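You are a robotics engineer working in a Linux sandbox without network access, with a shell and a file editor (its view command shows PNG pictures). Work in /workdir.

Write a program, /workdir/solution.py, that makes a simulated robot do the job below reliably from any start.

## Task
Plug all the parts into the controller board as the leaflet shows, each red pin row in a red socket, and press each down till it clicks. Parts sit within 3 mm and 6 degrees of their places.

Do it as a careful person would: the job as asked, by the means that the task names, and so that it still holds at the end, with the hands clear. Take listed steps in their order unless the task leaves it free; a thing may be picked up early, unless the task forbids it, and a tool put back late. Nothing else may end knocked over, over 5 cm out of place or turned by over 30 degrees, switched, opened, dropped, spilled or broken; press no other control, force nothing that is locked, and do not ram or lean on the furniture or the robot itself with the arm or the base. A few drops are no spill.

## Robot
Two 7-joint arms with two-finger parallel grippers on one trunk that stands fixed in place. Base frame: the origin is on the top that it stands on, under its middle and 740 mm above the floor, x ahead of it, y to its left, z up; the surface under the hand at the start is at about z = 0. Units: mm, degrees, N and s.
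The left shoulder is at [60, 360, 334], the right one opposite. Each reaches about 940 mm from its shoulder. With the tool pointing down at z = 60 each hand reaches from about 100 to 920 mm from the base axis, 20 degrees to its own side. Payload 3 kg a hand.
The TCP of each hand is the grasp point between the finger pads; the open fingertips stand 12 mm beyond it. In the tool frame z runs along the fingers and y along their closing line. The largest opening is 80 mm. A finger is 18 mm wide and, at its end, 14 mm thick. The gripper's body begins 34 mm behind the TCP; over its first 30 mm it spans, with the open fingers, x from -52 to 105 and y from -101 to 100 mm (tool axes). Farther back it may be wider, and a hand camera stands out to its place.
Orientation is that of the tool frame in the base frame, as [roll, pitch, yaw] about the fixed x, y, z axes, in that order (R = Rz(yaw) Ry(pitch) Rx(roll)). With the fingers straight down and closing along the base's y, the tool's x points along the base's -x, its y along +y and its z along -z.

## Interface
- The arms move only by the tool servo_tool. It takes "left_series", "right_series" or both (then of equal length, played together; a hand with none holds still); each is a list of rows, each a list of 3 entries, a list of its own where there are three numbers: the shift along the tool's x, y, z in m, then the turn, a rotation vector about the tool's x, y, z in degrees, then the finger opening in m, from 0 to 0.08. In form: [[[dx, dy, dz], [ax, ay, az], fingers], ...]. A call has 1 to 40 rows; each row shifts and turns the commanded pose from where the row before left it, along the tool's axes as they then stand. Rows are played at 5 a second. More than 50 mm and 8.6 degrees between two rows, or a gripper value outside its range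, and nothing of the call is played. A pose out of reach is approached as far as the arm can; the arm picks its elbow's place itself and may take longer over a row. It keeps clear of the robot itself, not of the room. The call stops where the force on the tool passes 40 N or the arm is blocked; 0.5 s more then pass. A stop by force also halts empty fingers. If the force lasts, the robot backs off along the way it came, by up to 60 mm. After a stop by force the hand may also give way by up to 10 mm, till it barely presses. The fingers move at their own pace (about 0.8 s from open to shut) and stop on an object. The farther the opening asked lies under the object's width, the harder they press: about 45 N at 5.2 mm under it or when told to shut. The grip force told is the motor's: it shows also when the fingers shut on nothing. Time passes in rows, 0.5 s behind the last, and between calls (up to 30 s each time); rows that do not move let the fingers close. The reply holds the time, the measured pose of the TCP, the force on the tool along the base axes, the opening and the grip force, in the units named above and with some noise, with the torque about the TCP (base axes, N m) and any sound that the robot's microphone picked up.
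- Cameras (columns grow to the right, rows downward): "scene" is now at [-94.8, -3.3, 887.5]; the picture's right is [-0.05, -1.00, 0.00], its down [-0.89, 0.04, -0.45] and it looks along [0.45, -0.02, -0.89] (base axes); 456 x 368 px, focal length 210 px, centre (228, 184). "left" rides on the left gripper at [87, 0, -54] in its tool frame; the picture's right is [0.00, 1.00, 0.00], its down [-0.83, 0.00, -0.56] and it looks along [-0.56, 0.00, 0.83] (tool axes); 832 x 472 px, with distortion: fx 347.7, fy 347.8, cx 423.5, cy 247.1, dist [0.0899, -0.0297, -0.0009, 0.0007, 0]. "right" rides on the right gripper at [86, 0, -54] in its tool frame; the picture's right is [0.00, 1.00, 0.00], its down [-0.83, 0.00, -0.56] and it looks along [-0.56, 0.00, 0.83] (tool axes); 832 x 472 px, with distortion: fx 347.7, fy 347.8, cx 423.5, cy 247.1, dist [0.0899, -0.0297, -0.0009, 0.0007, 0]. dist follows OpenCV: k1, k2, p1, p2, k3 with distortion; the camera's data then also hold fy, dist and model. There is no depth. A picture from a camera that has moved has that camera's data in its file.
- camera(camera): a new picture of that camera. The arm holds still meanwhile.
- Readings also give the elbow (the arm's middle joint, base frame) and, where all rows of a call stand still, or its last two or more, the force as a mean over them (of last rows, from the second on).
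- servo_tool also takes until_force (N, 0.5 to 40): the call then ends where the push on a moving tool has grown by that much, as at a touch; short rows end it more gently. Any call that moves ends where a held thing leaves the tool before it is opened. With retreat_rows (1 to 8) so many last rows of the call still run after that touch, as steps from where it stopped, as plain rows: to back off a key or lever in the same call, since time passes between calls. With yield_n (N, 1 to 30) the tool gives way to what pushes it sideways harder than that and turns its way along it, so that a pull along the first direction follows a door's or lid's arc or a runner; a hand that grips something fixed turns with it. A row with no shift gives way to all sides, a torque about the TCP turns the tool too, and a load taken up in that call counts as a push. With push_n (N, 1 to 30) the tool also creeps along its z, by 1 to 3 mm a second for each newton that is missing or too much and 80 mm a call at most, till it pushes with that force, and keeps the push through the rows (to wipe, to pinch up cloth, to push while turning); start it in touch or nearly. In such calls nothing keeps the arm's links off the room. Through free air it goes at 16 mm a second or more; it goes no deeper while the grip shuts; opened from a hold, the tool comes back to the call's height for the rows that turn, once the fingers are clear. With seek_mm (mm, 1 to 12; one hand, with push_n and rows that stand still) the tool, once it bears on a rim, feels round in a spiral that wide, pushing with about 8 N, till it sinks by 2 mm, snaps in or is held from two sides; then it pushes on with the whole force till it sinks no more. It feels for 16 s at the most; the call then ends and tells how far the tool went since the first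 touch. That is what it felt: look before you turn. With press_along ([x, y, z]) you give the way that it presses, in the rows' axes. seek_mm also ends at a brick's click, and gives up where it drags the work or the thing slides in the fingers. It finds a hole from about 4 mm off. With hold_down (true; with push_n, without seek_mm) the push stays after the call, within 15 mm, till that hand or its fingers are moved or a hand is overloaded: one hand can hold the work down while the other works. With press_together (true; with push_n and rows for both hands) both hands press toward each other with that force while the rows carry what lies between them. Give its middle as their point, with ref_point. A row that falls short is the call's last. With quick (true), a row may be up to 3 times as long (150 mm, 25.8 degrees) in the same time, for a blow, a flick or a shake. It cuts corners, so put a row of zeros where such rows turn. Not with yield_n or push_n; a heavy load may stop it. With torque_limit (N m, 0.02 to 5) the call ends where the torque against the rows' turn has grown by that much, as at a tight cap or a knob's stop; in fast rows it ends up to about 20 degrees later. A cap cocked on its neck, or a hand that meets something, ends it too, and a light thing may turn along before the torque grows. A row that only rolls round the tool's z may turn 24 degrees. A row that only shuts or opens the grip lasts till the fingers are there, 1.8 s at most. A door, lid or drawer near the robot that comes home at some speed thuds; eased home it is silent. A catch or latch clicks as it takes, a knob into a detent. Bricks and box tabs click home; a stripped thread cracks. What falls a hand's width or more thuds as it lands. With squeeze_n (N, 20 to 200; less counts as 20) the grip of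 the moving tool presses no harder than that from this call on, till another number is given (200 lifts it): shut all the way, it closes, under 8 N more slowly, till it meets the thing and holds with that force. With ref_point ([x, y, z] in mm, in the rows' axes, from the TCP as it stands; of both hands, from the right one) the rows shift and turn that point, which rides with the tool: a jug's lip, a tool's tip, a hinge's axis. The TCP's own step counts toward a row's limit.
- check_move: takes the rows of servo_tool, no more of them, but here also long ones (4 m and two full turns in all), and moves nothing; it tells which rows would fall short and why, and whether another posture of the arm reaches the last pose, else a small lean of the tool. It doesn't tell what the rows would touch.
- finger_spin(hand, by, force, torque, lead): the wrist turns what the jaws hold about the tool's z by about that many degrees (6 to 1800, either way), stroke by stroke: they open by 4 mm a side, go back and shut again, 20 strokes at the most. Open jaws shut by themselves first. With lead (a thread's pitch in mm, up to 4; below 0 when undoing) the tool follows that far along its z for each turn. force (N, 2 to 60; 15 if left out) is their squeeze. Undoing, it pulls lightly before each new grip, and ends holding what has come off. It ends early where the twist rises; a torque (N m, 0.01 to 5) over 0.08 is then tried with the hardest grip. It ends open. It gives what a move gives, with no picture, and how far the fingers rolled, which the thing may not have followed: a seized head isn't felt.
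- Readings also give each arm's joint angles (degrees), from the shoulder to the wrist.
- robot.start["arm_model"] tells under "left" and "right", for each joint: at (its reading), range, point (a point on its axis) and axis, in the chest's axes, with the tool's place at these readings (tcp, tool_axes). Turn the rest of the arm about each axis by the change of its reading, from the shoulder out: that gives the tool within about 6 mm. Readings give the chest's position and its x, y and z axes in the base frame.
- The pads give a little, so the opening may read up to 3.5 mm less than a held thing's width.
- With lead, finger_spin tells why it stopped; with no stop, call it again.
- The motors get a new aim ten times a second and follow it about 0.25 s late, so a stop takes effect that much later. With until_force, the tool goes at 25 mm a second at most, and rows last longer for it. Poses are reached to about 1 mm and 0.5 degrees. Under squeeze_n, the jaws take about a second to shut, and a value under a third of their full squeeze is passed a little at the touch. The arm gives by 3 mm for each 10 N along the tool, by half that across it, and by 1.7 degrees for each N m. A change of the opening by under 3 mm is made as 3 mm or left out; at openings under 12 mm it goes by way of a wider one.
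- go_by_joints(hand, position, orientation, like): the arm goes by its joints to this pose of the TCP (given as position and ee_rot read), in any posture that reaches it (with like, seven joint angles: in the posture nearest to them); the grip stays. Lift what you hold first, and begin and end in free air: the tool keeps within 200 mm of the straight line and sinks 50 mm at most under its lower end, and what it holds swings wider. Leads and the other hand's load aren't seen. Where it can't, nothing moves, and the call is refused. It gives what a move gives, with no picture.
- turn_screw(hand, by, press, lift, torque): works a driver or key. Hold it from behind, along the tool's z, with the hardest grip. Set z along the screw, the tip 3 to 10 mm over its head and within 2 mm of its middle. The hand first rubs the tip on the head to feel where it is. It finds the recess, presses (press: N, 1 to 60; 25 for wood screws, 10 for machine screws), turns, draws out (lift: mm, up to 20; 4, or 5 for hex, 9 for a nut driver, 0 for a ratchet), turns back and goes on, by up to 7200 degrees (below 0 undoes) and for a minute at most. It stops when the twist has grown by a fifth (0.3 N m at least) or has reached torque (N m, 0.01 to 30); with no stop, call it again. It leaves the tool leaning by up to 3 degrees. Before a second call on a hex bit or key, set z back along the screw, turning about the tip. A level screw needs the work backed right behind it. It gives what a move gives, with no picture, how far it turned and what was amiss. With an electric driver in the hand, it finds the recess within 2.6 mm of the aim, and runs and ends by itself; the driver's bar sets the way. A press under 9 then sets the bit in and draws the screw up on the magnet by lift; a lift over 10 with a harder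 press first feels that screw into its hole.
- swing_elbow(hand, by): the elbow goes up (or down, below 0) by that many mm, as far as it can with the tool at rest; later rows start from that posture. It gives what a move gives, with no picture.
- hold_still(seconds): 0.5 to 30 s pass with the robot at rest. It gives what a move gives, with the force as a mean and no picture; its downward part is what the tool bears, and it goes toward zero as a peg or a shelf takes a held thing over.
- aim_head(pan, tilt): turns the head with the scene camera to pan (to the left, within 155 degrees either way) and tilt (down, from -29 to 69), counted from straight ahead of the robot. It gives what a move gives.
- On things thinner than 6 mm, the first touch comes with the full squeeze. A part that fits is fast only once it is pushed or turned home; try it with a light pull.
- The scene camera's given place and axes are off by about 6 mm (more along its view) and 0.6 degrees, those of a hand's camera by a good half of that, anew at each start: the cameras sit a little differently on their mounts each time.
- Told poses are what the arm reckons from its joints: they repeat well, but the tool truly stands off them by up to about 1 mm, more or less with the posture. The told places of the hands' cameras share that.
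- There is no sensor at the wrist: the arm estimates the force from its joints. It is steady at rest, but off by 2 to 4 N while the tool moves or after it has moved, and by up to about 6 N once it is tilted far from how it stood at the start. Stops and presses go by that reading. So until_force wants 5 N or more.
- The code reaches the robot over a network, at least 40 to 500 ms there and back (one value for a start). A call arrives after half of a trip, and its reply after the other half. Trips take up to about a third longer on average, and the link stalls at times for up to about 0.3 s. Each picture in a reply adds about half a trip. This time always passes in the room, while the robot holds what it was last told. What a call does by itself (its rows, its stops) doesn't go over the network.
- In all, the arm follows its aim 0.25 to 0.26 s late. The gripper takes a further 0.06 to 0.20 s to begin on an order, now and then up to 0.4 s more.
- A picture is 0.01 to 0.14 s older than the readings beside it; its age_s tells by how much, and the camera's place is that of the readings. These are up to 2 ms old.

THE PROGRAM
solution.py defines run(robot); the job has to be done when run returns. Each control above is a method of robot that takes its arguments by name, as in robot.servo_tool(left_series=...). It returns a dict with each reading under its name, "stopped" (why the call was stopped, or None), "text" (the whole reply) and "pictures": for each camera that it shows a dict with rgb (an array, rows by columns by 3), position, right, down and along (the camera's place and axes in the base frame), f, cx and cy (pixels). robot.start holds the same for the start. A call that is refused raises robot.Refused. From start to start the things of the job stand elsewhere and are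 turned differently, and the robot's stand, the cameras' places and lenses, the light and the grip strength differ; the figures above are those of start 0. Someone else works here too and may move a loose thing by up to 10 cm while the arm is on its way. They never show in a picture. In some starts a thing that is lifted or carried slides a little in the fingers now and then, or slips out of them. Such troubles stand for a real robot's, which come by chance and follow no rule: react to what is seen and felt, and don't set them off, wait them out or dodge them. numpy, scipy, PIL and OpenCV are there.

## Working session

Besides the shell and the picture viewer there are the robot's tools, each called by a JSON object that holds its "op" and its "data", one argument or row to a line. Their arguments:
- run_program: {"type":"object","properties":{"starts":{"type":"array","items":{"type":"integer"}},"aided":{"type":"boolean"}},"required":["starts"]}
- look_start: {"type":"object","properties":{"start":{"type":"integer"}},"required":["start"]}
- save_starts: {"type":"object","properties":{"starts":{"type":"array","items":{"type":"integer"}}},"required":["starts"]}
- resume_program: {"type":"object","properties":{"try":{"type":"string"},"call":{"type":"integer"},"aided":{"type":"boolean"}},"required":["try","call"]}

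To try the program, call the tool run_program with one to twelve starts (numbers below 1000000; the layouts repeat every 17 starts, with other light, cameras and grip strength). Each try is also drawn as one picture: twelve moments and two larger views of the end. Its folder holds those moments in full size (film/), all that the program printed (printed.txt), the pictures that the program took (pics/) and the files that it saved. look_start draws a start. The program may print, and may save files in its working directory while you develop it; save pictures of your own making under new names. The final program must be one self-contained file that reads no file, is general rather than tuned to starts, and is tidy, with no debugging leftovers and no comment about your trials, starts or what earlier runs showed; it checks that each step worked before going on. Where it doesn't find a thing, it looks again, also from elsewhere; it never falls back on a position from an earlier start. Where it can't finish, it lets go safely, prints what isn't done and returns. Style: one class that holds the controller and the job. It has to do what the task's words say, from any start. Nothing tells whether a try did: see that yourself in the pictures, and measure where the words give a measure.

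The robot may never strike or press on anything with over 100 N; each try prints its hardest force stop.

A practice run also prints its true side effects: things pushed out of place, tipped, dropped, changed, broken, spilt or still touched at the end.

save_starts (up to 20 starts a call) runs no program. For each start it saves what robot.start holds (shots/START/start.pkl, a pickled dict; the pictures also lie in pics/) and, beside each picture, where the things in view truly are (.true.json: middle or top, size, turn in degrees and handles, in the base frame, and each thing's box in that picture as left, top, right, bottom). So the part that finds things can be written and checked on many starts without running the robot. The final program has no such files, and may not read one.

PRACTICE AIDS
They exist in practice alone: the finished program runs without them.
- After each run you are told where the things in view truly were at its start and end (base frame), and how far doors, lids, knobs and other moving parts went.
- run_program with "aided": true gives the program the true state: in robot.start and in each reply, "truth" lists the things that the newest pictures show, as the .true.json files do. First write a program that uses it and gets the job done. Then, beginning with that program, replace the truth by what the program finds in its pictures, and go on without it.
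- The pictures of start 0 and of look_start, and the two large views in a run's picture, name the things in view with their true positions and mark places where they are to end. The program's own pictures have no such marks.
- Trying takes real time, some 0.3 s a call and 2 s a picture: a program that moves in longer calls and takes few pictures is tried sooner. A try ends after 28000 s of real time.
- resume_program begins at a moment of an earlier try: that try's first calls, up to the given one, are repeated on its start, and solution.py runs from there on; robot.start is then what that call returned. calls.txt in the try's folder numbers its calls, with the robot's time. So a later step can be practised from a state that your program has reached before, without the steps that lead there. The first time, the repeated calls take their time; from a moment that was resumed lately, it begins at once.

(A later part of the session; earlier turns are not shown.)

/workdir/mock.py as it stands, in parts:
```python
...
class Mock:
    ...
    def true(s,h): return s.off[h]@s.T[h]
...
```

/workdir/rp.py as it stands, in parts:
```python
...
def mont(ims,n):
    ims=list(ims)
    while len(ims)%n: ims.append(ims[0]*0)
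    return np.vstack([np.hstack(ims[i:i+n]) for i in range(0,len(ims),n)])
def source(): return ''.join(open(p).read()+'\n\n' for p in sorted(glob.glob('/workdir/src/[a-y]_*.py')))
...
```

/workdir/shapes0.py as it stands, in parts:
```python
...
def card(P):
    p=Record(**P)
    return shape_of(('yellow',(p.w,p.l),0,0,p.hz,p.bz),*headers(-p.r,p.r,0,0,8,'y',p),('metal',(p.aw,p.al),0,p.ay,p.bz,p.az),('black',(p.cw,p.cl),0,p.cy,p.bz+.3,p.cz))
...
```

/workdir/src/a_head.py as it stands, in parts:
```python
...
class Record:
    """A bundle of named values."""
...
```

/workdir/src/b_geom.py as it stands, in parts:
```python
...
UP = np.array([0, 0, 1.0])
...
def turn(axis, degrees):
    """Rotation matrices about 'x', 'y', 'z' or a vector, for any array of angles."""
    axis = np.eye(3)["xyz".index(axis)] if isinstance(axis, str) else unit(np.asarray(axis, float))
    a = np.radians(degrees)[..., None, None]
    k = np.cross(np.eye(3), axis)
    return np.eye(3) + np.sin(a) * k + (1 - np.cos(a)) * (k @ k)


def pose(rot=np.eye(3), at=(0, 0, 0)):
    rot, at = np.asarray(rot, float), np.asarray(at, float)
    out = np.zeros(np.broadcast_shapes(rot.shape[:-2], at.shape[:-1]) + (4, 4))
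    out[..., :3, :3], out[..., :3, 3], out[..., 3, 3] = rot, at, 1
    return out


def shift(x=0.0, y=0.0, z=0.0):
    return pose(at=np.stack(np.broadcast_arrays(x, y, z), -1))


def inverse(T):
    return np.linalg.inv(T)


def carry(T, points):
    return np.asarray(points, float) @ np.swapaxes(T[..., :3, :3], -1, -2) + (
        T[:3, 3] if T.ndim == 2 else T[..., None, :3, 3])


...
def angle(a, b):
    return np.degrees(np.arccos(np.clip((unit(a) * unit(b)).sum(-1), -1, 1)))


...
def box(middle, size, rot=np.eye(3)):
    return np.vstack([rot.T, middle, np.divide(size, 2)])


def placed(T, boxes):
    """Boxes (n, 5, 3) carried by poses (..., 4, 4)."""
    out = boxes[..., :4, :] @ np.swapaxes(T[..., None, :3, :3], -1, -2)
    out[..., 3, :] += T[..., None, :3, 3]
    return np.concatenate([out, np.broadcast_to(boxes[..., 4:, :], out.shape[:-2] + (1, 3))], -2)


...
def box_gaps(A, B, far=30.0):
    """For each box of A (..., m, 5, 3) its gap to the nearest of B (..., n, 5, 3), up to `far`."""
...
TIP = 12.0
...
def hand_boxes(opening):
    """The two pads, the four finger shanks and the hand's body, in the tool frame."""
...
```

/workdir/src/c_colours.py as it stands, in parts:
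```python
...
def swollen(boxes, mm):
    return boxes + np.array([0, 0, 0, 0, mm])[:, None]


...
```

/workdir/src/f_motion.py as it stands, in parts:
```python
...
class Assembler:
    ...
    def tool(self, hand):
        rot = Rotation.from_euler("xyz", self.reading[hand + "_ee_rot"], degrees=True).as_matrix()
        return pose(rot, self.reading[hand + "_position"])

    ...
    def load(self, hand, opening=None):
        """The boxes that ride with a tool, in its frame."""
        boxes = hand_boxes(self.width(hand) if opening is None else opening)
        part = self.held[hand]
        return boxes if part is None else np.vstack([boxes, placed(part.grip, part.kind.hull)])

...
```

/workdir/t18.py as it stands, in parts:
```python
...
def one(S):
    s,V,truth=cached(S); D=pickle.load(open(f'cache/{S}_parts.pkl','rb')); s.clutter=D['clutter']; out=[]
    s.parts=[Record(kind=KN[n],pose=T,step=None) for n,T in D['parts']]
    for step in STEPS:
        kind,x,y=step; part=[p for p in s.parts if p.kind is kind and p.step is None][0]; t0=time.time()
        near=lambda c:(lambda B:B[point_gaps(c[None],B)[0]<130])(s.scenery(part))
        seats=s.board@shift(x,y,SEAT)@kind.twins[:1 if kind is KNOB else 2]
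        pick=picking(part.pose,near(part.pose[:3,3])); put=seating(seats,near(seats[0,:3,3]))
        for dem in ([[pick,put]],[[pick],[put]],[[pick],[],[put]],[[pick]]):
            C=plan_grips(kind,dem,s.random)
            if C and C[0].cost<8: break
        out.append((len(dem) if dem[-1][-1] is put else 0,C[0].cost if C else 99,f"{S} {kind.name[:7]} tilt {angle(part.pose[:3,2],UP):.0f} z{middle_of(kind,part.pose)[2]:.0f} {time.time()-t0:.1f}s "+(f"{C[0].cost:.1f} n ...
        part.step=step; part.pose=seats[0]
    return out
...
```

```bash
cd /workdir; for s in 1 8 9 12; do echo == $s; grep -v "^{" runs/009_start$s/dbg.txt | grep -v "down t\|open t\|push12\|push20" | sed -e 's/stopped in row [0-9]* ([a-z]* hand): //g; s/the commanded pose[^]]*//g; s/the force on the tool changed by as much as was asked/UF/g; s/it sank and bears again, or is held from two sides/SANK/g' | grep -v "shut t\|lift t" | cut -c1-210 | sed -e "s/'size.*'yaw'/yaw/" | tail -n 42; done | head -c 13000; sed -n '/todo\|for t in/,$p' e3.py | tail -32
```

```text
== 1
stepper driver left [4.9 5.4] [1.4 2.7]
  over t=31.1 d=[ 1.1  0.7 10.8] F=[-0.5, -1.2, -0.9] w=8.1 g=44.3 stop=None []
  touch t=32.8 d=[0.3 0.7 8.1] F=[0.2, -0.7, -0.7] w=8.1 g=44.6 stop=UF; ]
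  seek t=36.8 d=[2.1 0.1 2.4] F=[-0.5, -0.4, -1.9] w=8.1 g=43.9 stop=SANK; ]', 'SANK; ]
  push30 t=42.1 d=[2.5 0.6 2.2] F=[-8.5, 4.3, 31.7] w=8.1 g=43.9 stop=None []
  -> {'name': 'stepper driver', 'centre': [378.0, 117.0, 37.0], yaw: -90.0, 'tilt': 0, 'foot_top_z': [26.0, 48.0]} [378.  119.5  30.5]
processor module left [8.8 8.9] [2.2 5.5]
no way 2
display module left [ 8.3 10.2] [3.7 7.9]
no way 2
heater relay right [5.8 1.2] [5.6 1.3]
  over t=91.9 d=[-0.1  0.  10.9] F=[-0.2, -0.4, 2.6] w=25.2 g=43.8 stop=None []
  touch t=93.3 d=[-0.2  0.1  9.6] F=[0.3, 0.1, 2.5] w=25.2 g=43.6 stop=UF; ]
  seek t=97.5 d=[-1.8  0.3  1.8] F=[-0.4, -2.0, 3.2] w=25.2 g=44.2 stop=SANK; ]', 'heard: snap', 'SANK; ]
  push30 t=102.9 d=[-2.3  0.7  1.7] F=[-7.3, -8.8, 29.2] w=25.2 g=44.0 stop=None []
  -> {'name': 'heater relay', 'centre': [378.0, -36.0, 41.0], yaw: -90.0, 'tilt': 0, 'foot_top_z': [25.0, 57.0]} [378.  -38.5  30.5]
long terminal plug right [6.3 4.3] [4.3 0.4]
  over t=122.0 d=[-0.1 -0.1 11.1] F=[1.6, 0.6, 1.8] w=12.0 g=43.6 stop=None []
  touch t=123.7 d=[-0.1  0.4  7.3] F=[1.2, 0.6, 1.2] w=12.0 g=43.8 stop=UF; ]
  seek t=127.5 d=[-0.6  0.3  1.2] F=[-1.6, -0.8, 3.0] w=12.0 g=44.6 stop=SANK; ]', 'heard: snap', 'SANK; ]
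  push30 t=132.9 d=[-0.9  0.5  1. ] F=[-6.5, -8.1, 30.6] w=12.0 g=43.8 stop=None []
  -> {'name': 'long terminal plug', 'centre': [291.0, -7.0, 35.0], yaw: -90.0, 'tilt': 0, 'foot_top_z': [25.0, 45.0]} [290.5  -9.5  30.5]
menu knob right [8.1 9.1] [2.2 2.1]
  over t=156.5 d=[-0.4  0.  15.7] F=[0.1, -0.4, 2.3] w=19.0 g=43.9 stop=None []
  touch t=158.3 d=[-0.9  0.1 11.3] F=[1.5, 0.3, 1.9] w=19.0 g=44.0 stop=UF; ]
  seek t=175.0 d=[-1.9 -0.2  1.4] F=[1.9, 0.6, 5.2] w=19.0 g=44.2 stop=SANK; ]', 'SANK; ]
  push30 t=180.3 d=[-2.1 -0.1  0.9] F=[-2.5, -5.7, 30.1] w=19.0 g=43.9 stop=None []
  -> {'name': 'menu knob', 'centre': [291.0, 30.0, 41.0], yaw: -99.0, 'tilt': 0, 'foot_top_z': [33.0, 49.0]} [290.5  29.   31. ]
== 8
stepper driver left [2.6 4.6] [1.4 2.7]
  over t=30.2 d=[-0.6  0.2 10.8] F=[0.1, 0.7, 1.1] w=8.0 g=27.9 stop=None []
  touch t=32.3 d=[-0.4  0.4  7.9] F=[1.2, 0.7, 2.6] w=8.0 g=28.0 stop=UF; ]
  seek t=37.9 d=[-0.3 -2.   0.4] F=[-0.1, 0.7, 2.4] w=8.0 g=27.7 stop=SANK; ]', 'heard: snap', 'SANK; ]
  push30 t=44.0 d=[ 0.2 -1.4 -1.4] F=[-6.4, 7.3, 30.3] w=8.0 g=28.0 stop=None []
  -> {'name': 'stepper driver', 'centre': [377.0, 69.0, 34.0], yaw: -90.0, 'tilt': 0, 'foot_top_z': [23.0, 45.0]} [378.   69.5  30.5]
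card reader right [1.1 3.5] [4.9 1. ]
  over t=78.7 d=[-0.4  0.  10.6] F=[-0.8, 0.0, -0.9] w=0.0 g=21.8 stop=None []
  touch t=82.0 d=[-0.2  0.1  1.4] F=[0.8, -0.9, 0.3] w=0.0 g=21.8 stop=UF; ]
  push30 t=88.7 d=[-0.5  0.4  1.2] F=[-7.5, -9.1, 31.5] w=0.0 g=22.1 stop=None []
processor module left [9.  7.8] [2.  5.8]
  over t=123.8 d=[-0.3  0.3 11.3] F=[0.0, -0.4, -0.1] w=0.0 g=21.1 stop=None []
  touch t=126.9 d=[-0.1  0.1  1.2] F=[-1.0, 1.3, 1.4] w=0.0 g=21.0 stop=UF; ]
  push30 t=133.4 d=[0.1 0.4 0.8] F=[-7.4, 8.4, 29.3] w=0.0 g=20.7 stop=None []
heater relay right [5.8 1.2] [5.5 1.3]
  over t=157.4 d=[ 0.2 -0.1 10.9] F=[1.6, 0.5, -1.0] w=25.5 g=28.2 stop=None []
  touch t=159.4 d=[-0.7  0.   9.4] F=[-0.1, 1.5, 1.1] w=25.5 g=28.0 stop=UF; ]
  seek t=166.3 d=[-1.5 -0.4  2.4] F=[-0.1, 1.7, 0.9] w=25.5 g=27.8 stop=SANK; ]', 'heard: snap', 'SANK; ]
  push30 t=172.3 d=[-2.1  0.   1.7] F=[-8.8, -3.8, 29.3] w=25.5 g=27.9 stop=None []
  -> {'name': 'heater relay', 'centre': [378.0, -87.0, 41.0], yaw: -91.0, 'tilt': 0, 'foot_top_z': [25.0, 57.0]} [378.  -88.5  30.5]
short terminal plug right [8.8 9.1] [5.3 0.3]
no way 2
long terminal plug right [10.3  7.1] [7.5 3.2]
no way 2
menu knob right [11.8  9.4] [3.2 4.7]
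no way 2
== 9
stepper driver left [7.  7.6] [2.2 4.1]
  over t=38.7 d=[-0.1 -0.2 10.6] F=[0.2, -0.3, 0.3] w=8.2 g=35.2 stop=None []
  touch t=40.9 d=[0.2 0.  8.1] F=[-0.4, 0.2, 2.2] w=8.2 g=35.1 stop=UF; ]
  seek t=47.1 d=[ 0.3 -1.4  0.7] F=[0.3, -1.2, -1.1] w=8.2 g=35.4 stop=SANK; ]', 'heard: snap', 'SANK; ]
  push30 t=53.1 d=[ 0.  -1.1 -0.6] F=[-4.7, 1.7, 26.9] w=8.2 g=34.7 stop=None []
  -> {'name': 'stepper driver', 'centre': [377.0, 219.0, 34.0], yaw: -90.0, 'tilt': 0, 'foot_top_z': [23.0, 45.0]} [378.  219.5  30.5]
card reader right [1.  3.1] [4.5 0.9]
  over t=82.8 d=[ 0.   0.  11.2] F=[0.3, 0.1, 0.2] w=22.9 g=35.2 stop=None []
  touch t=85.0 d=[0.1 0.  8.7] F=[0.6, 0.1, 0.1] w=22.9 g=35.2 stop=UF; ]
  seek t=91.8 d=[-1.  -3.2  1.1] F=[-0.7, 0.0, 0.7] w=22.9 g=35.5 stop=SANK; ]', 'heard: snap', 'SANK; ]
  push30 t=97.8 d=[-1.5 -2.9  1. ] F=[-7.3, -12.9, 30.7] w=22.9 g=34.7 stop=None []
  -> {'name': 'card reader', 'centre': [336.0, 153.0, 31.0], yaw: -90.0, 'tilt': 3, 'foot_top_z': [24.0, 39.0]} [338.3 153.   30.5]
processor module left [8.6 8.7] [5.4 5.8]
no way 2
display module left [inf inf] [6.8 8.8]
heater relay right [5.6 1.2] [4.6 1.5]
  over t=148.4 d=[-0.5 -0.3 11.7] F=[0.6, 0.2, -1.1] w=25.2 g=34.8 stop=None []
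  touch t=150.6 d=[-0.5  0.3  8.8] F=[-0.5, 0.7, 0.6] w=25.2 g=34.6 stop=UF; ]
  seek t=155.5 d=[1.2 2.1 1.3] F=[-0.5, -0.6, 0.2] w=25.2 g=34.7 stop=SANK; ]', 'SANK; ]
  push30 t=161.6 d=[0.4 2.6 1.2] F=[-5.9, -8.1, 30.1] w=25.2 g=35.0 stop=None []
  -> {'name': 'heater relay', 'centre': [380.0, 59.0, 41.0], yaw: -90.0, 'tilt': 0, 'foot_top_z': [25.0, 57.0]} [378.   61.5  30.5]
menu knob right [3.1 3.2] [2.4 1.9]
  over t=189.5 d=[-0.2 -0.2 15.8] F=[0.3, -0.4, -0.6] w=19.1 g=34.9 stop=None []
  touch t=191.9 d=[-0.4 -0.4 11.4] F=[0.5, -0.3, 0.6] w=19.1 g=34.9 stop=UF; ]
  seek t=196.8 d=[-0.6  1.4  0.3] F=[-1.4, 1.9, 0.4] w=19.1 g=35.4 stop=SANK; ]', 'heard: snap', 'SANK; ]
  push30 t=202.8 d=[-1.2  1.7 -0.3] F=[-7.1, -10.2, 30.2] w=19.1 g=35.0 stop=None []
  -> {'name': 'menu knob', 'centre': [288.0, 129.0, 40.0], yaw: -90.0, 'tilt': 0, 'foot_top_z': [32.0, 48.0]} [290.5 129.   31. ]
== 12
stepper driver left [4.9 5.4] [1.4 2.7]
  over t=39.9 d=[ 0.2 -0.2 10.1] F=[-0.5, 1.2, 0.9] w=8.0 g=39.9 stop=None []
  touch t=42.1 d=[ 0.7 -0.2  7.5] F=[0.2, 1.4, 0.6] w=8.0 g=40.0 stop=UF; ]
  seek t=46.9 d=[-0.4 -1.3  0.6] F=[1.2, 1.0, -0.4] w=8.0 g=39.8 stop=SANK; ]', 'heard: snap', 'SANK; ]
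  push30 t=53.2 d=[-0.2 -1.2 -0.9] F=[-6.5, 4.8, 27.0] w=8.0 g=40.0 stop=None []
  -> {'name': 'stepper driver', 'centre': [377.0, 120.0, 34.0], yaw: -90.0, 'tilt': 0, 'foot_top_z': [23.0, 46.0]} [378.  119.5  30.5]
stepper driver left [6.6 7.9] [0.5 4.1]
  over t=78.8 d=[ 0.1  0.  10.8] F=[-1.4, 0.9, 1.9] w=8.1 g=39.7 stop=None []
  touch t=80.8 d=[-0.9  0.4  9.2] F=[-1.5, 1.3, 2.0] w=8.1 g=40.1 stop=UF; ]
  seek t=89.0 d=[-3.4 -1.2  0.7] F=[-2.4, 0.8, 3.6] w=8.0 g=39.9 stop=SANK; ]', 'heard: snap', 'SANK; ]
  push30 t=95.1 d=[-2.9 -1.  -1. ] F=[-5.7, 6.5, 28.4] w=8.0 g=39.8 stop=None []
  -> {'name': 'stepper driver', 'centre': [377.0, 86.0, 35.0], yaw: -90.0, 'tilt': 1, 'foot_top_z': [23.0, 46.0]} [378.   84.   30.5]
card reader right [1.3 3.5] [4.7 1. ]
  over t=129.4 d=[ 0.1  0.2 11.2] F=[0.4, 1.2, -0.4] w=0.0 g=30.9 stop=None []
  touch t=132.7 d=[-0.2  0.5  1.3] F=[-0.7, 0.2, 0.5] w=0.0 g=30.5 stop=UF; ]
  push30 t=139.3 d=[-0.4  0.7  1.1] F=[-8.0, -9.9, 30.9] w=0.0 g=30.5 stop=None []
display module left [9.3 8.8] [2.4 5.7]
no way 2
heater relay right [5.9 1.1] [5.  1.3]
  over t=190.3 d=[-0.1  0.6 10.9] F=[0.2, 0.5, -1.5] w=25.3 g=39.9 stop=None []
  touch t=192.3 d=[-0.4  0.7  8.9] F=[-0.6, 0.5, -0.2] w=25.3 g=39.7 stop=UF; ]
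  seek t=196.9 d=[2.6 0.6 1.2] F=[0.6, 1.7, 1.2] w=25.3 g=39.8 stop=SANK; ]', 'SANK; ]
  push30 t=203.2 d=[1.9 1.3 1.1] F=[-4.3, -5.1, 29.8] w=25.2 g=39.8 stop=None []
  -> {'name': 'heater relay', 'centre': [379.0, -40.0, 41.0], yaw: -90.0, 'tilt': 0, 'foot_top_z': [25.0, 57.0]} [378.  -38.5  30.5]
blue fuse right [2.8 3.5] [2.3 1.8]
  over t=227.5 d=[-0.1 -0.1 11. ] F=[0.4, -0.1, -0.7] w=0.0 g=27.0 stop=None ['stops so far: 1, the hardest at 47 N']
  touch t=230.8 d=[-0.4  0.4  0.9] F=[0.4, 1.2, -0.8] w=10.0 g=0.0 stop=the force on the tool passed its limit at 40 N (the readings are from after the stop); ]
  push30 t=237.4 d=[-0.8  0.7  0.6] F=[-7.2, -7.8, 29.3] w=0.0 g=0.0 stop=None ['stops so far: 2, the hardest at 47 N']
short terminal plug right [8.2 9.6] [6.  2.2]
no way 2
long terminal plug right [8.2 7.1] [7.  3.2]
  over t=279.6 d=[-0.1 -0.2 10.7] F=[0.3, 0.1, 0.7] w=12.0 g=39.5 stop=None ['stops so far: 2, the hardest at 47 N']
  touch t=282.3 d=[-0.5  0.   6.8] F=[1.4, 2.0, 0.6] w=12.0 g=40.0 stop=UF; ]
  seek t=291.2 d=[2.  0.6 1.5] F=[-1.0, 1.2, 2.1] w=12.0 g=40.1 stop=SANK; ]', 'heard: snap', 'stops so far: 2, the hardest at 47 N', 'SANK; ]
  push30 t=297.4 d=[1.6 0.9 1.2] F=[-5.9, -5.7, 29.2] w=12.0 g=39.9 stop=None ['stops so far: 2, the hardest at 47 N']
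  -> {'name': 'long terminal plug', 'centre': [291.0, -7.0, 35.0], yaw: -90.0, 'tilt': 0, 'foot_top_z': [25.0, 45.0]} [290.5  -9.5  30.5]
menu knob right [8.3 8.9] [2.3 1.9]
  over t=328.3 d=[-0.3  0.  16.8] F=[0.9, -0.2, -0.3] w=19.1 g=40.0 stop=None ['stops so far: 2, the hardest at 47 N']
  touch t=330.9 d=[-0.1 -0.1 11.8] F=[-0.3, 0.1, 1.4] w=19.1 g=40.6 stop=UF; ]
  seek t=340.6 d=[-3.3  1.4  8.1] F=[0.1, 2.0, 2.2] w=19.1 g=40.1 stop=SANK; ]', 'stops so far: 2, the hardest at 47 N', 'SANK; ]
  push30 t=346.9 d=[-3.9  1.1  6.7] F=[-2.3, -2.3, 30.2] w=19.0 g=40.0 stop=None ['stops so far: 2, the hardest at 47 N']
  -> {'name': 'menu knob', 'centre': [291.0, 30.0, 41.0], yaw: -90.0, 'tilt': 0, 'foot_top_z': [33.0, 49.0]} [290.5  29.   31. ]
            G=np.array([pose(turn('z',ax+a)@DOWN,(0,0,tip+TIP)) for a in (0,180)])
            q1,c1=s.postures(h,shift(z=70)@P@G,s.load(h,w+12),s.scenery())
            q2,c2=s.postures(h,shift(z=50)@S@G,s.load(h,w+12),s.scenery())
            i=np.argmin(c1+c2); note(t['name'],h,np.round(c1,1),np.round(c2,1))
            if not np.isfinite(c1[i]+c2[i]): continue
            G=G[i]; s.fingers(h,w+12)
            if not s.travel(h,q1[i]): note('no way'); continue
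            s.glide(h,shift(z=25)@P@G); s.snap(h,kind='pre',name=t['name'],P=P)
            s.glide(h,P@G,pace=8); s.settle(h,P@G); rep('down',h,P@G)
            s.fingers(h,0); rep('shut',h,P@G)
            s.glide(h,shift(z=12)@P@G,pace=3); rep('lift',h,P@G)
            s.glide(h,shift(z=70)@P@G); s.snap(h,kind='held',name=t['name'],G=G)
            q2,c2=s.postures(h,(shift(z=50)@S@G)[None],s.load(h),s.scenery())
            if not s.travel(h,q2[0]): note('no way 2'); continue
            A=M@shift(*off)@inverse(M)@S@G
            s.glide(h,shift(z=16 if key=='knob' else 11)@A); s.settle(h,shift(z=16 if key=='knob' else 11)@A); s.snap(h,kind='over',name=t['name'],G=G,S=S); rep('over',h,S@G)
            s.glide(h,shift(z=-3)@A,pace=1.5,until_force=6); rep('touch',h,S@G)
            s.snap(h,kind='touch',name=t['name'],G=G,S=S)
            d=(s.tool(h)-S@G)[2,3]
            if d>4.5:
                s.glide(h,rest=10,push_n=25,seek_mm=3); rep('seek',h,S@G)
            for n in (12,20,30):
                s.glide(h,rest=6,push_n=n); rep(f'push{n}',h,S@G)
                if 'click' in s.reading['text']: break
            s.snap(h,kind='pushed',name=t['name'],G=G,S=S)
            s.fingers(h,w+7); rep('open',h,S@G)
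            s.glide(h,shift(z=50)@s.tool(h)); r=s.snap(h,kind='after',name=t['name'],G=G,S=S)
            for u in r['truth']:
                if u['name']==t['name'] and np.linalg.norm(np.array(u['centre'][:2])-S[:2,3])<20: note('  ->',u,np.round(S[:3,3],1))
    print(len(s.log),s.reading['time'],time.time()-t0)
    pickle.dump(dict(log=s.log,mat=M,leaflet=s.leaflet,start=robot.start),open('log.pkl','wb'))
OFF=(0,0,0)
```

```bash
cd /workdir; ls shots/1 shots/1/pics; python3 - <<'E'
import json,glob
f=sorted(glob.glob('/workdir/shots/1/**/*.true.json',recursive=True)); print(f)
d=json.load(open([x for x in f if 'scene' in x][0])); 
for t in (d if isinstance(d,list) else d.get('things',d)): print(str(t)[:260])
E
cat runs/009_start12/printed.txt | head -40
```

```text
shots/1:
pics
start.pkl

shots/1/pics:
000_left.json
000_left.png
000_left.true.json
000_right.json
000_right.png
000_right.true.json
000_scene.json
000_scene.png
000_scene.true.json
['/workdir/shots/1/pics/000_left.true.json', '/workdir/shots/1/pics/000_right.true.json', '/workdir/shots/1/pics/000_scene.true.json']
{'name': 'stepper driver', 'centre': [474.0, 311.0, 7.0], 'size': [15.0, 20.0, 22.0], 'yaw': -151.0, 'tilt': 105, 'foot_top_z': [-3.0, 18.0]}
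{'name': 'processor module', 'centre': [303.0, 268.0, 20.0], 'size': [44.0, 18.0, 14.0], 'yaw': -90.0, 'tilt': 0, 'foot_top_z': [13.0, 27.0], 'box': [156, 191, 167, 195]}
{'name': 'card reader', 'centre': [475.0, -230.0, 11.0], 'size': [26.0, 24.0, 12.0], 'yaw': 95.0, 'tilt': 72, 'foot_top_z': [-3.0, 24.0]}
{'name': 'display module', 'centre': [247.0, 262.0, 22.0], 'size': [80.0, 36.0, 18.0], 'yaw': -90.0, 'tilt': 0, 'foot_top_z': [13.0, 30.0], 'box': [152, 200, 171, 209]}
{'name': 'heater relay', 'centre': [415.0, -150.0, 28.0], 'size': [26.0, 26.0, 32.0], 'yaw': -90.0, 'tilt': 0, 'foot_top_z': [12.0, 44.0], 'box': [251, 163, 258, 171]}
{'name': 'red fuse', 'centre': [484.0, -90.0, 2.0], 'size': [6.0, 19.0, 19.0], 'yaw': 44.0, 'tilt': 87, 'foot_top_z': [-1.0, 6.0]}
{'name': 'controller leaflet', 'centre': [614.0, 42.0, 133.0], 'size': [420.0, 193.0, 265.0], 'yaw': -91.0, 'tilt': 0, 'foot_top_z': [0.0, 265.0], 'box': [159, 87, 259, 154]}
{'name': 'controller board', 'centre': [333.0, 40.0, 27.0], 'size': [220.0, 148.0, 33.0], 'yaw': -90.0, 'tilt': 0, 'foot_top_z': [10.0, 43.0], 'box': [188, 171, 239, 202]}
{'name': 'controller kit board', 'centre': [333.0, 40.0, 10.0], 'size': [610.0, 250.0, 19.0], 'yaw': -90.0, 'tilt': 0, 'foot_top_z': [0.0, 19.0], 'box': [142, 161, 285, 216]}
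{'name': 'yellow duster', 'centre': [513.0, -432.0, 23.0], 'corners': [[450.0, -371.0, 2.0], [526.0, -525.0, 6.0], [570.0, -520.0, 35.0], [515.0, -330.0, 12.0]], 'top_z': 62.0, 'own_corners': [[556.0, -410.0, 1.0], [474.0, -333.0, 1.0], [529.0, -382.0, 31.0], 
other posture [  8.   4.  14. 138.  10.  66.  15.] [ 15.7   3.6   5.7 138.3  11.   66.1  14.7]
50 351.1 807.1692402362823
```

```bash
cd /workdir; grep -n "push\|seek\|touch\|open" runs/009_start8/dbg.txt | head -7 | cut -c1-200; cat > t20.py <<'E'
from rp import *
exec(source())
ims=[]
for S in (1,8,9,12):
    D=pickle.load(open(f'runs/009_start{S}/log.pkl','rb'))
    for e in D['log']:
        if e['kind'] in('after',) and e['name'][:4] in('step','card'):
            im=e['pic']['rgb'][150:400,290:560]; ims.append(cv2.resize(im,None,fx=1.9,fy=1.9,interpolation=cv2.INTER_CUBIC)[...,::-1]); print(S,e['name'])
cv2.imwrite('pics/a.png',mont(ims,3))
E
python3 t20.py
```

```text
18:  touch t=32.3 d=[-0.4  0.4  7.9] F=[1.2, 0.7, 2.6] w=8.0 g=28.0 stop=stopped in row 4 (left hand): the force on the tool changed by as much as was asked; the commanded pose now lies on the row's l
19:  seek t=37.9 d=[-0.3 -2.   0.4] F=[-0.1, 0.7, 2.4] w=8.0 g=27.7 stop=stopped in row 10 (left hand): it sank and bears again, or is held from two sides; the commanded pose is now the measured one [
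20:  push12 t=39.9 d=[-0.3 -1.9  0.4] F=[-3.1, 3.4, 14.1] w=8.0 g=28.4 stop=None []
21:  push20 t=41.9 d=[-0.1 -1.7  0.2] F=[-4.7, 4.6, 19.5] w=8.0 g=27.7 stop=None []
22:  push30 t=44.0 d=[ 0.2 -1.4 -1.4] F=[-6.4, 7.3, 30.3] w=8.0 g=28.0 stop=None []
23:  open t=47.1 d=[ 0.2 -1.4 -1.4] F=[0.1, 0.6, 0.5] w=16.1 g=0.0 stop=None []
30:  touch t=82.0 d=[-0.2  0.1  1.4] F=[0.8, -0.9, 0.3] w=0.0 g=21.8 stop=stopped in row 9 (right hand): the force on the tool changed by as much as was asked; the commanded pose now lies on the row's
1 stepper driver
8 stepper driver
8 card reader
9 stepper driver
9 card reader
12 stepper driver
12 stepper driver
12 card reader
```

View /workdir/pics/a.png

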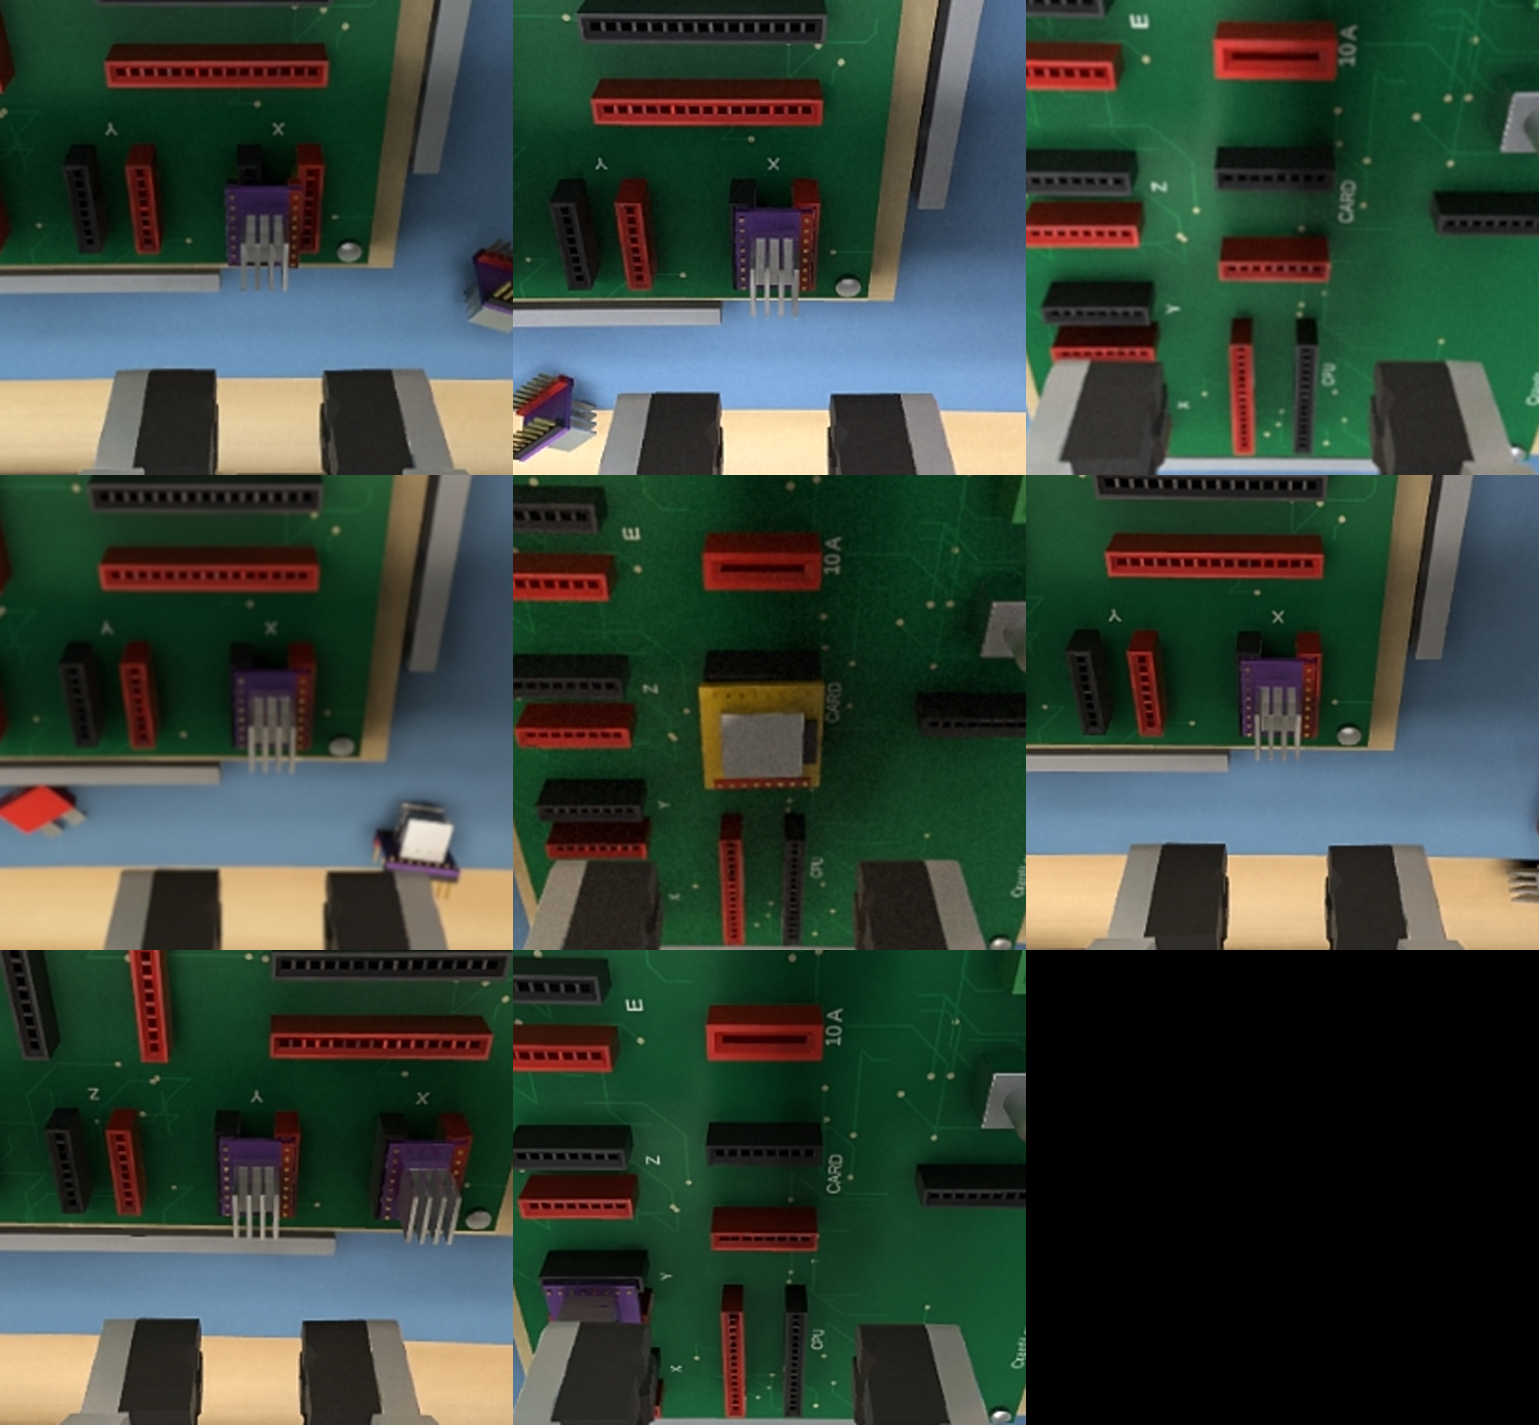

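```bash
cd /workdir; ls start0 start0/pics; cat start0/pics/000_scene.json | head -c 1500; python3 -c "
import cv2
im=cv2.imread('runs/009_start9/film.png'); print(im.shape); cv2.imwrite('pics/a.png',im[-700:])"
```

```text
start0:
pics

start0/pics:
000_left.json
000_left.png
000_right.json
000_right.png
000_scene.json
000_scene.png
{"position": [-94.8, -3.3, 887.5], "right": [-0.0494, -0.9988, 0.0], "down": [-0.8929, 0.0442, -0.4481], "along": [0.4475, -0.0222, -0.894], "f": 210.3, "cx": 228.0, "cy": 184.0, "age_s": 0.049}(1000, 1280, 3)
```

View /workdir/pics/a.png

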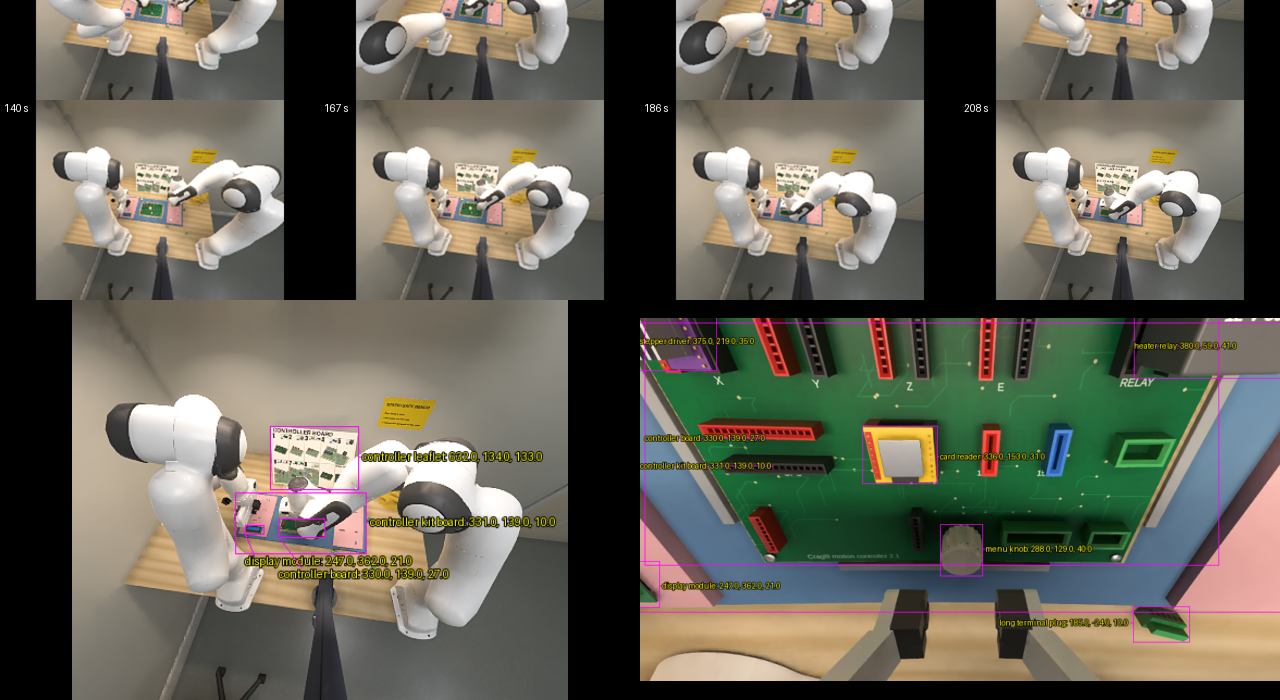

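```bash
cd /workdir
cat > src/e_grips.py <<'E'
# ---------------------------------------------------------------------------------------------
# Choosing grips. Seven numbers make a grip: which pair of the part's faces, the angle of approach,
# the fingertips' place on the face, the air on each side of it, and two angles of skew.
# ---------------------------------------------------------------------------------------------
HOPELESS = 11.0
GRIP_STEPS = np.array([0, 12, 2.5, 2.5, 1.5, 6, 6])


def faces(kind):
    """The pairs of opposite faces that the fingers can close on, from either side."""
    if kind.faces is None:
        spots, found = np.arange(80)[:, None] * [0.7548777, 0.5698403] % 1 * 2 - 1, []
        core = box(kind.shape.middle * UP, [*2 * kind.hull[:, 4, :2].min(0), kind.shape.size[2]])
        for axis, solid in enumerate([kind.hull[:kind.solid]] * 2 + [np.array([core] * kind.solid)]):
            half, across = solid[:, 4, axis], np.delete(np.eye(3), axis, 0)
            points = (solid[:, 3:4] + spots @ across * solid[:, 4:]).reshape(-1, 3)
            for k in np.nonzero((half < 35) & [(np.abs(half[:k] - half[k]) > 0.6).all() for k in range(len(half))])[0]:
                areas = 4 * solid[:, 4].prod(1) / half * (np.abs(half - half[k]) < 0.6)
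                wider = np.array([placed(shift(z=1000 * (h < half[k] + 0.6)), b[None])[0] for h, b in zip(half, solid)])
                for y in (np.eye(3)[axis], -np.eye(3)[axis]):
                    frame = pose(np.stack([np.cross(y, -across[1]), y, -across[1]], -1), solid[k, 3])
                    found.append((frame, 2 * half[k], np.abs(across @ solid[k, 4]), points,
                                  np.repeat(areas / len(spots), len(spots)), wider, axis == 2 and kind.pins > 0))
        kind.faces = [np.array(column) for column in zip(*found)]
    return kind.faces


def crowding(gaps):
    """What it costs to leave only such gaps (mm)."""
    return 2 * np.logaddexp(0, (1.5 - gaps) / 0.35) + 0.8 * np.exp(-np.maximum(gaps, 0) / 3)


def swept(width, opening):
    """The room that a hand takes as it comes in open and then shuts."""
    coming = hand_boxes(opening)
    return np.concatenate([coming[..., :6, :, :], placed(shift(z=-17), coming[..., :2, :, :]),
                           hand_boxes(width)[..., :4, :, :], swollen(coming[..., 6:, :, :], 1)], -3)


def grips_of(kind, numbers):
    """Grips (n, 7) as poses of the tool in the part's frame, with a cost for how poorly they hold."""
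    frame, width, _, points, areas, wider, on_pins = (column[numbers[:, 0].astype(int)] for column in faces(kind))
    _, lean, across, along, air, skew_x, skew_z = numbers.T
    reach = shift(across, 0, along) @ pose(turn("y", lean)) @ shift(z=-TIP)
    grips = Record(tool=frame @ reach, coming=frame @ pose(turn("x", skew_x) @ turn("z", skew_z)) @ reach,
                   width=width, opening=np.clip(width + 2 * air, 15, 80), on_pins=on_pins)
    x, _, z = np.moveaxis(carry(inverse(grips.tool), points), -1, 0)
    touch = areas * np.clip((np.minimum(9 - np.abs(x), 8.75 - np.abs(z - 3.25)) - 0.6) / 1.6, 0, 1) + 1e-5
    mean = lambda values: (values * touch).sum(1) / touch.sum(1)
    grips.touch = np.einsum("np,npk->nk", touch, points) / touch.sum(1, keepdims=True)
    grips.wobble = 1 / (mean(x * x + z * z) - mean(x) ** 2 - mean(z) ** 2 + 0.3)
    grips.boxes = swept(width, grips.opening)
    grips.cost = (8 / touch.sum(1) + 1.5 * grips.wobble + (skew_x ** 2 + skew_z ** 2) / 200 + (air / 16) ** 2
                  + 2.5 * on_pins + crowding(box_gaps(placed(grips.tool, grips.boxes[:, 8:10]), wider, 6).min(1))
                  + crowding(box_gaps(placed(grips.coming, np.delete(grips.boxes, np.s_[8:12], 1)),
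                                      kind.hull, 6).min(1) - 1))
    return grips


def some_of(grips, index):
    return Record(**{name: np.asarray(values)[index] for name, values in vars(grips).items()})


def hindrance(tools, grips, cost, obstacles):
    """A cost plus that of the obstacles round the tools. Callers raise these a little, as floors may be close."""
    hopeful = cost + grips.cost < 3 * HOPELESS
    boxes = placed(tools[hopeful], grips.boxes[hopeful])
    cost[hopeful] += crowding(box_gaps(boxes, obstacles, 7).min(-1))
    return cost


def picking(T, obstacles):
    """The cost of grips for lifting a part that lies at T."""
    def cost(grips):
        tools = shift(z=2) @ T @ grips.coming
        return hindrance(tools, grips, (angle(tools[:, :3, 2], -UP) / 36) ** 4, obstacles)
    return cost


def seating(seats, obstacles):
    """The cost of grips for pressing a part into the best of its seats."""
    def cost(grips):
        tilt, lever = angle(grips.tool[:, :3, 2], -UP), np.linalg.norm(grips.touch[:, :2], axis=1)
        strain = (tilt / 22) ** 2 + (tilt / 28) ** 4 + (lever / 6) ** 2 + 4 * grips.wobble + 50 * grips.on_pins
        return np.min([hindrance(seat @ grips.tool, grips, strain.copy(), obstacles)
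                       for seat in shift(z=1.4) @ seats], 0)
    return cost


def passing(first, second):
    """The cost of having both grips on a part at once."""
    return crowding(box_gaps(placed(first.tool, first.boxes), placed(second.tool, second.boxes), 8).min(-1) - 0.8)


def own_cost(kind, numbers, costs):
    grips = grips_of(kind, numbers)
    return grips, grips.cost + sum(cost(grips) for cost in costs)


def fair_grips(kind, costs, random):
    """A few hundred grips of all sorts that the list of costs allows."""
    face = random.integers(len(faces(kind)[0]), size=4000)
    place = random.uniform(-1, 1, (len(face), 2)) * np.minimum(faces(kind)[2][face] + 4, (14, 99))
    numbers = np.column_stack([face, random.uniform(-180, 180, len(face)), place, random.uniform(3, 6, len(face)),
                               random.normal(0, 16, (len(face), 2)) * (random.random((len(face), 1)) < 0.25)])
    for more in (1500, 1500, 0):
        cost = own_cost(kind, numbers, costs)[1]
        numbers = numbers[np.argsort(cost)[:max((cost < cost.min() + 4).sum(), 60)]]
        steps = random.normal(size=(more, 7)) * GRIP_STEPS * 1.3 * (random.random((more, 7)) < 0.4)
        numbers = np.vstack([random.permutation(numbers)[:500], random.choice(numbers, more) + steps])
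    return numbers if cost.min() < 1.5 * HOPELESS else None


def plan_grips(kind, demands, random, held=None):
    """Chains of grips, each passed on to the next and each judged by its list of costs; the best come first."""
    def chain_cost(chains):
        grips, costs = zip(*(own_cost(kind, chains[:, k], costs) for k, costs in enumerate(demands)))
        links = [held] * (held is not None) + list(grips)
        return sum(costs) + sum(passing(a, b) for a, b in zip(links, links[1:]))

    columns = [fair_grips(kind, costs, random) for costs in demands]
    if any(column is None for column in columns):
        return []
    chains = np.stack([random.choice(column, 1500 * len(demands)) for column in columns], 1)
    chains = chains[np.argsort(chain_cost(chains))]
    styles = np.unique(np.round(chains[..., :2] / [1, 90]).reshape(len(chains), -1), axis=0, return_index=True)[1]
    chains, rounds = chains[np.sort(styles)[:30]], 8 + 6 * len(demands)
    for k in range(rounds):
        steps = random.normal(size=(len(chains), 20) + chains.shape[1:]) * GRIP_STEPS * 0.13 ** (k / rounds)
        trials = chains[:, None] + steps * (random.random(steps.shape) < 0.5 / len(demands) ** 0.7)
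        trials[:, 0], trials[:, 1::2, :, 5:] = chains, chains[:, None, :, 5:] * 0.7
        costs = chain_cost(trials.reshape((-1,) + chains.shape[1:])).reshape(trials.shape[:2])
        order = np.argsort(costs.min(1))[:max(28 - 2 * k, 12)]
        chains, costs = trials[order, costs.argmin(1)[order]], costs.min(1)[order]
    return [Record(cost=cost, grips=[some_of(grips_of(kind, chain), k) for k in range(len(chain))])
            for chain, cost in zip(chains, costs) if cost < HOPELESS]
E
sed -i 's/        for dem in (\[\[pick,put/        for dem in () if os.environ.get("K","") not in kind.name else ([[pick,put/; s/^        out.append((len(dem)/        if os.environ.get("K","") in kind.name: out.append((len(dem)/' t18.py
export OMP_NUM_THREADS=1 OPENBLAS_NUM_THREADS=1; time K=fuse python3 t18.py >/dev/null; grep -v "tilt 0" t18.log
```

```text
18 blue fu tilt 87 z12 5.2s 4.7 n6 [y18/31 a91 tip[ 1  0 -3] sk0 c2.0] [x4/15 a5 tip[ 0 -3  9] sk0 c0.8]
18 red fus tilt 87 z2 4.7s NONE
19 blue fu tilt 86 z14 13.4s 6.7 n8 [y18/31 a79 tip[1 0 8] sk4 c1.1] [x4/15 a130 tip[ 0  7 -3] sk1 c2.8] [x4/16 a4 tip[ 0 -1  8] sk1 c0.7]
22 blue fu tilt 87 z11 10.5s NONE
23 blue fu tilt 87 z13 14.2s 4.5 n12 [y18/29 a88 tip[ 2  0 15] sk0 c1.5] [x4/15 a178 tip[ 0 -4  3] sk0 c0.8] [x4/19 a1 tip[ 0 -1  9] sk0 c0.7]
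23 red fus tilt 87 z13 14.5s 5.3 n12 [y18/31 a87 tip[ 2  0 16] sk1 c1.7] [x4/19 a179 tip[ 0 -2  3] sk0 c0.9] [x4/15 a1 tip[ 0 -2  9] sk1 c0.8]
24 blue fu tilt 87 z4 13.0s 4.3 n2 [z19/30 a90 tip[ 2 -2  3] sk2 c3.5]
24 red fus tilt 87 z3 14.5s 1.7 n2 [y18/30 a72 tip[0 0 5] sk5 c1.3]
25 blue fu tilt 87 z13 12.9s 6.1 n12 [y18/34 a83 tip[ 1  0 10] sk10 c1.7] [x4/19 a140 tip[0 6 0] sk1 c1.4] [x4/19 a3 tip[0 2 8] sk4 c0.9]
25 red fus tilt 87 z12 13.9s 5.1 n3 [z19/28 a90 tip[ 1 -5  3] sk3 c4.3]
26 blue fu tilt 87 z3 5.1s 6.1 n3 [y18/31 a90 tip[ 2  0 -4] sk0 c1.8] [y18/31 a1 tip[2 0 8] sk0 c1.4]
26 red fus tilt 87 z13 6.2s 5.8 n5 [y18/26 a89 tip[ 1  0 -5] sk7 c3.3] [x4/15 a1 tip[0 0 9] sk2 c0.9]
27 red fus tilt 87 z2 14.3s 5.1 n12 [y18/30 a83 tip[ 1  0 10] sk0 c1.2] [x4/15 a128 tip[ 0  7 -2] sk0 c1.2] [x4/15 a2 tip[ 0  1 10] sk1 c0.9]
28 blue fu tilt 87 z2 11.8s 7.7 n7 [y18/29 a115 tip[-2  0 17] sk2 c2.4] [y18/29 a150 tip[-6  0  1] sk1 c1.8] [x4/15 a5 tip[0 4 9] sk2 c0.9]
28 red fus tilt 87 z12 14.6s 4.6 n2 [z19/28 a90 tip[2 4 3] sk3 c3.8]
29 red fus tilt 87 z12 14.3s 3.5 n2 [y18/32 a111 tip[-2  0  9] sk0 c2.5]
30 red fus tilt 91 z12 12.9s 5.2 n12 [y18/29 a69 tip[ 2  0 12] sk0 c1.4] [x4/15 a118 tip[ 0 -7 -3] sk0 c1.3] [x4/16 a3 tip[0 3 9] sk0 c0.9]
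31 blue fu tilt 87 z13 13.4s 5.9 n2 [z19/31 a90 tip[ 2 10  3] sk7 c5.1]
31 red fus tilt 87 z13 6.9s 7.4 n3 [y18/28 a69 tip[-2  0 -5] sk0 c2.6] [y18/30 a12 tip[3 0 8] sk0 c1.6]
32 blue fu tilt 87 z12 6.7s 9.2 n1 [z19/30 a90 tip[ 2 10  3] sk9 c5.3]
33 blue fu tilt 87 z2 11.9s 4.3 n2 [z19/30 a90 tip[ 2 -1  3] sk2 c3.5]
33 red fus tilt 87 z12 5.7s 4.4 n6 [y18/31 a90 tip[ 1  0 -3] sk1 c2.0] [x4/15 a2 tip[ 0  0 10] sk0 c0.9]
34 blue fu tilt 87 z12 13.8s NONE
34 red fus tilt 87 z13 14.1s 4.5 n12 [y18/30 a87 tip[ 2  0 14] sk0 c1.3] [x4/15 a174 tip[ 0 -3  3] sk0 c0.8] [x4/15 a1 tip[ 0 -1  8] sk0 c0.7]
real	2m34.820s
user	4m27.264s
sys	0m23.495s
```

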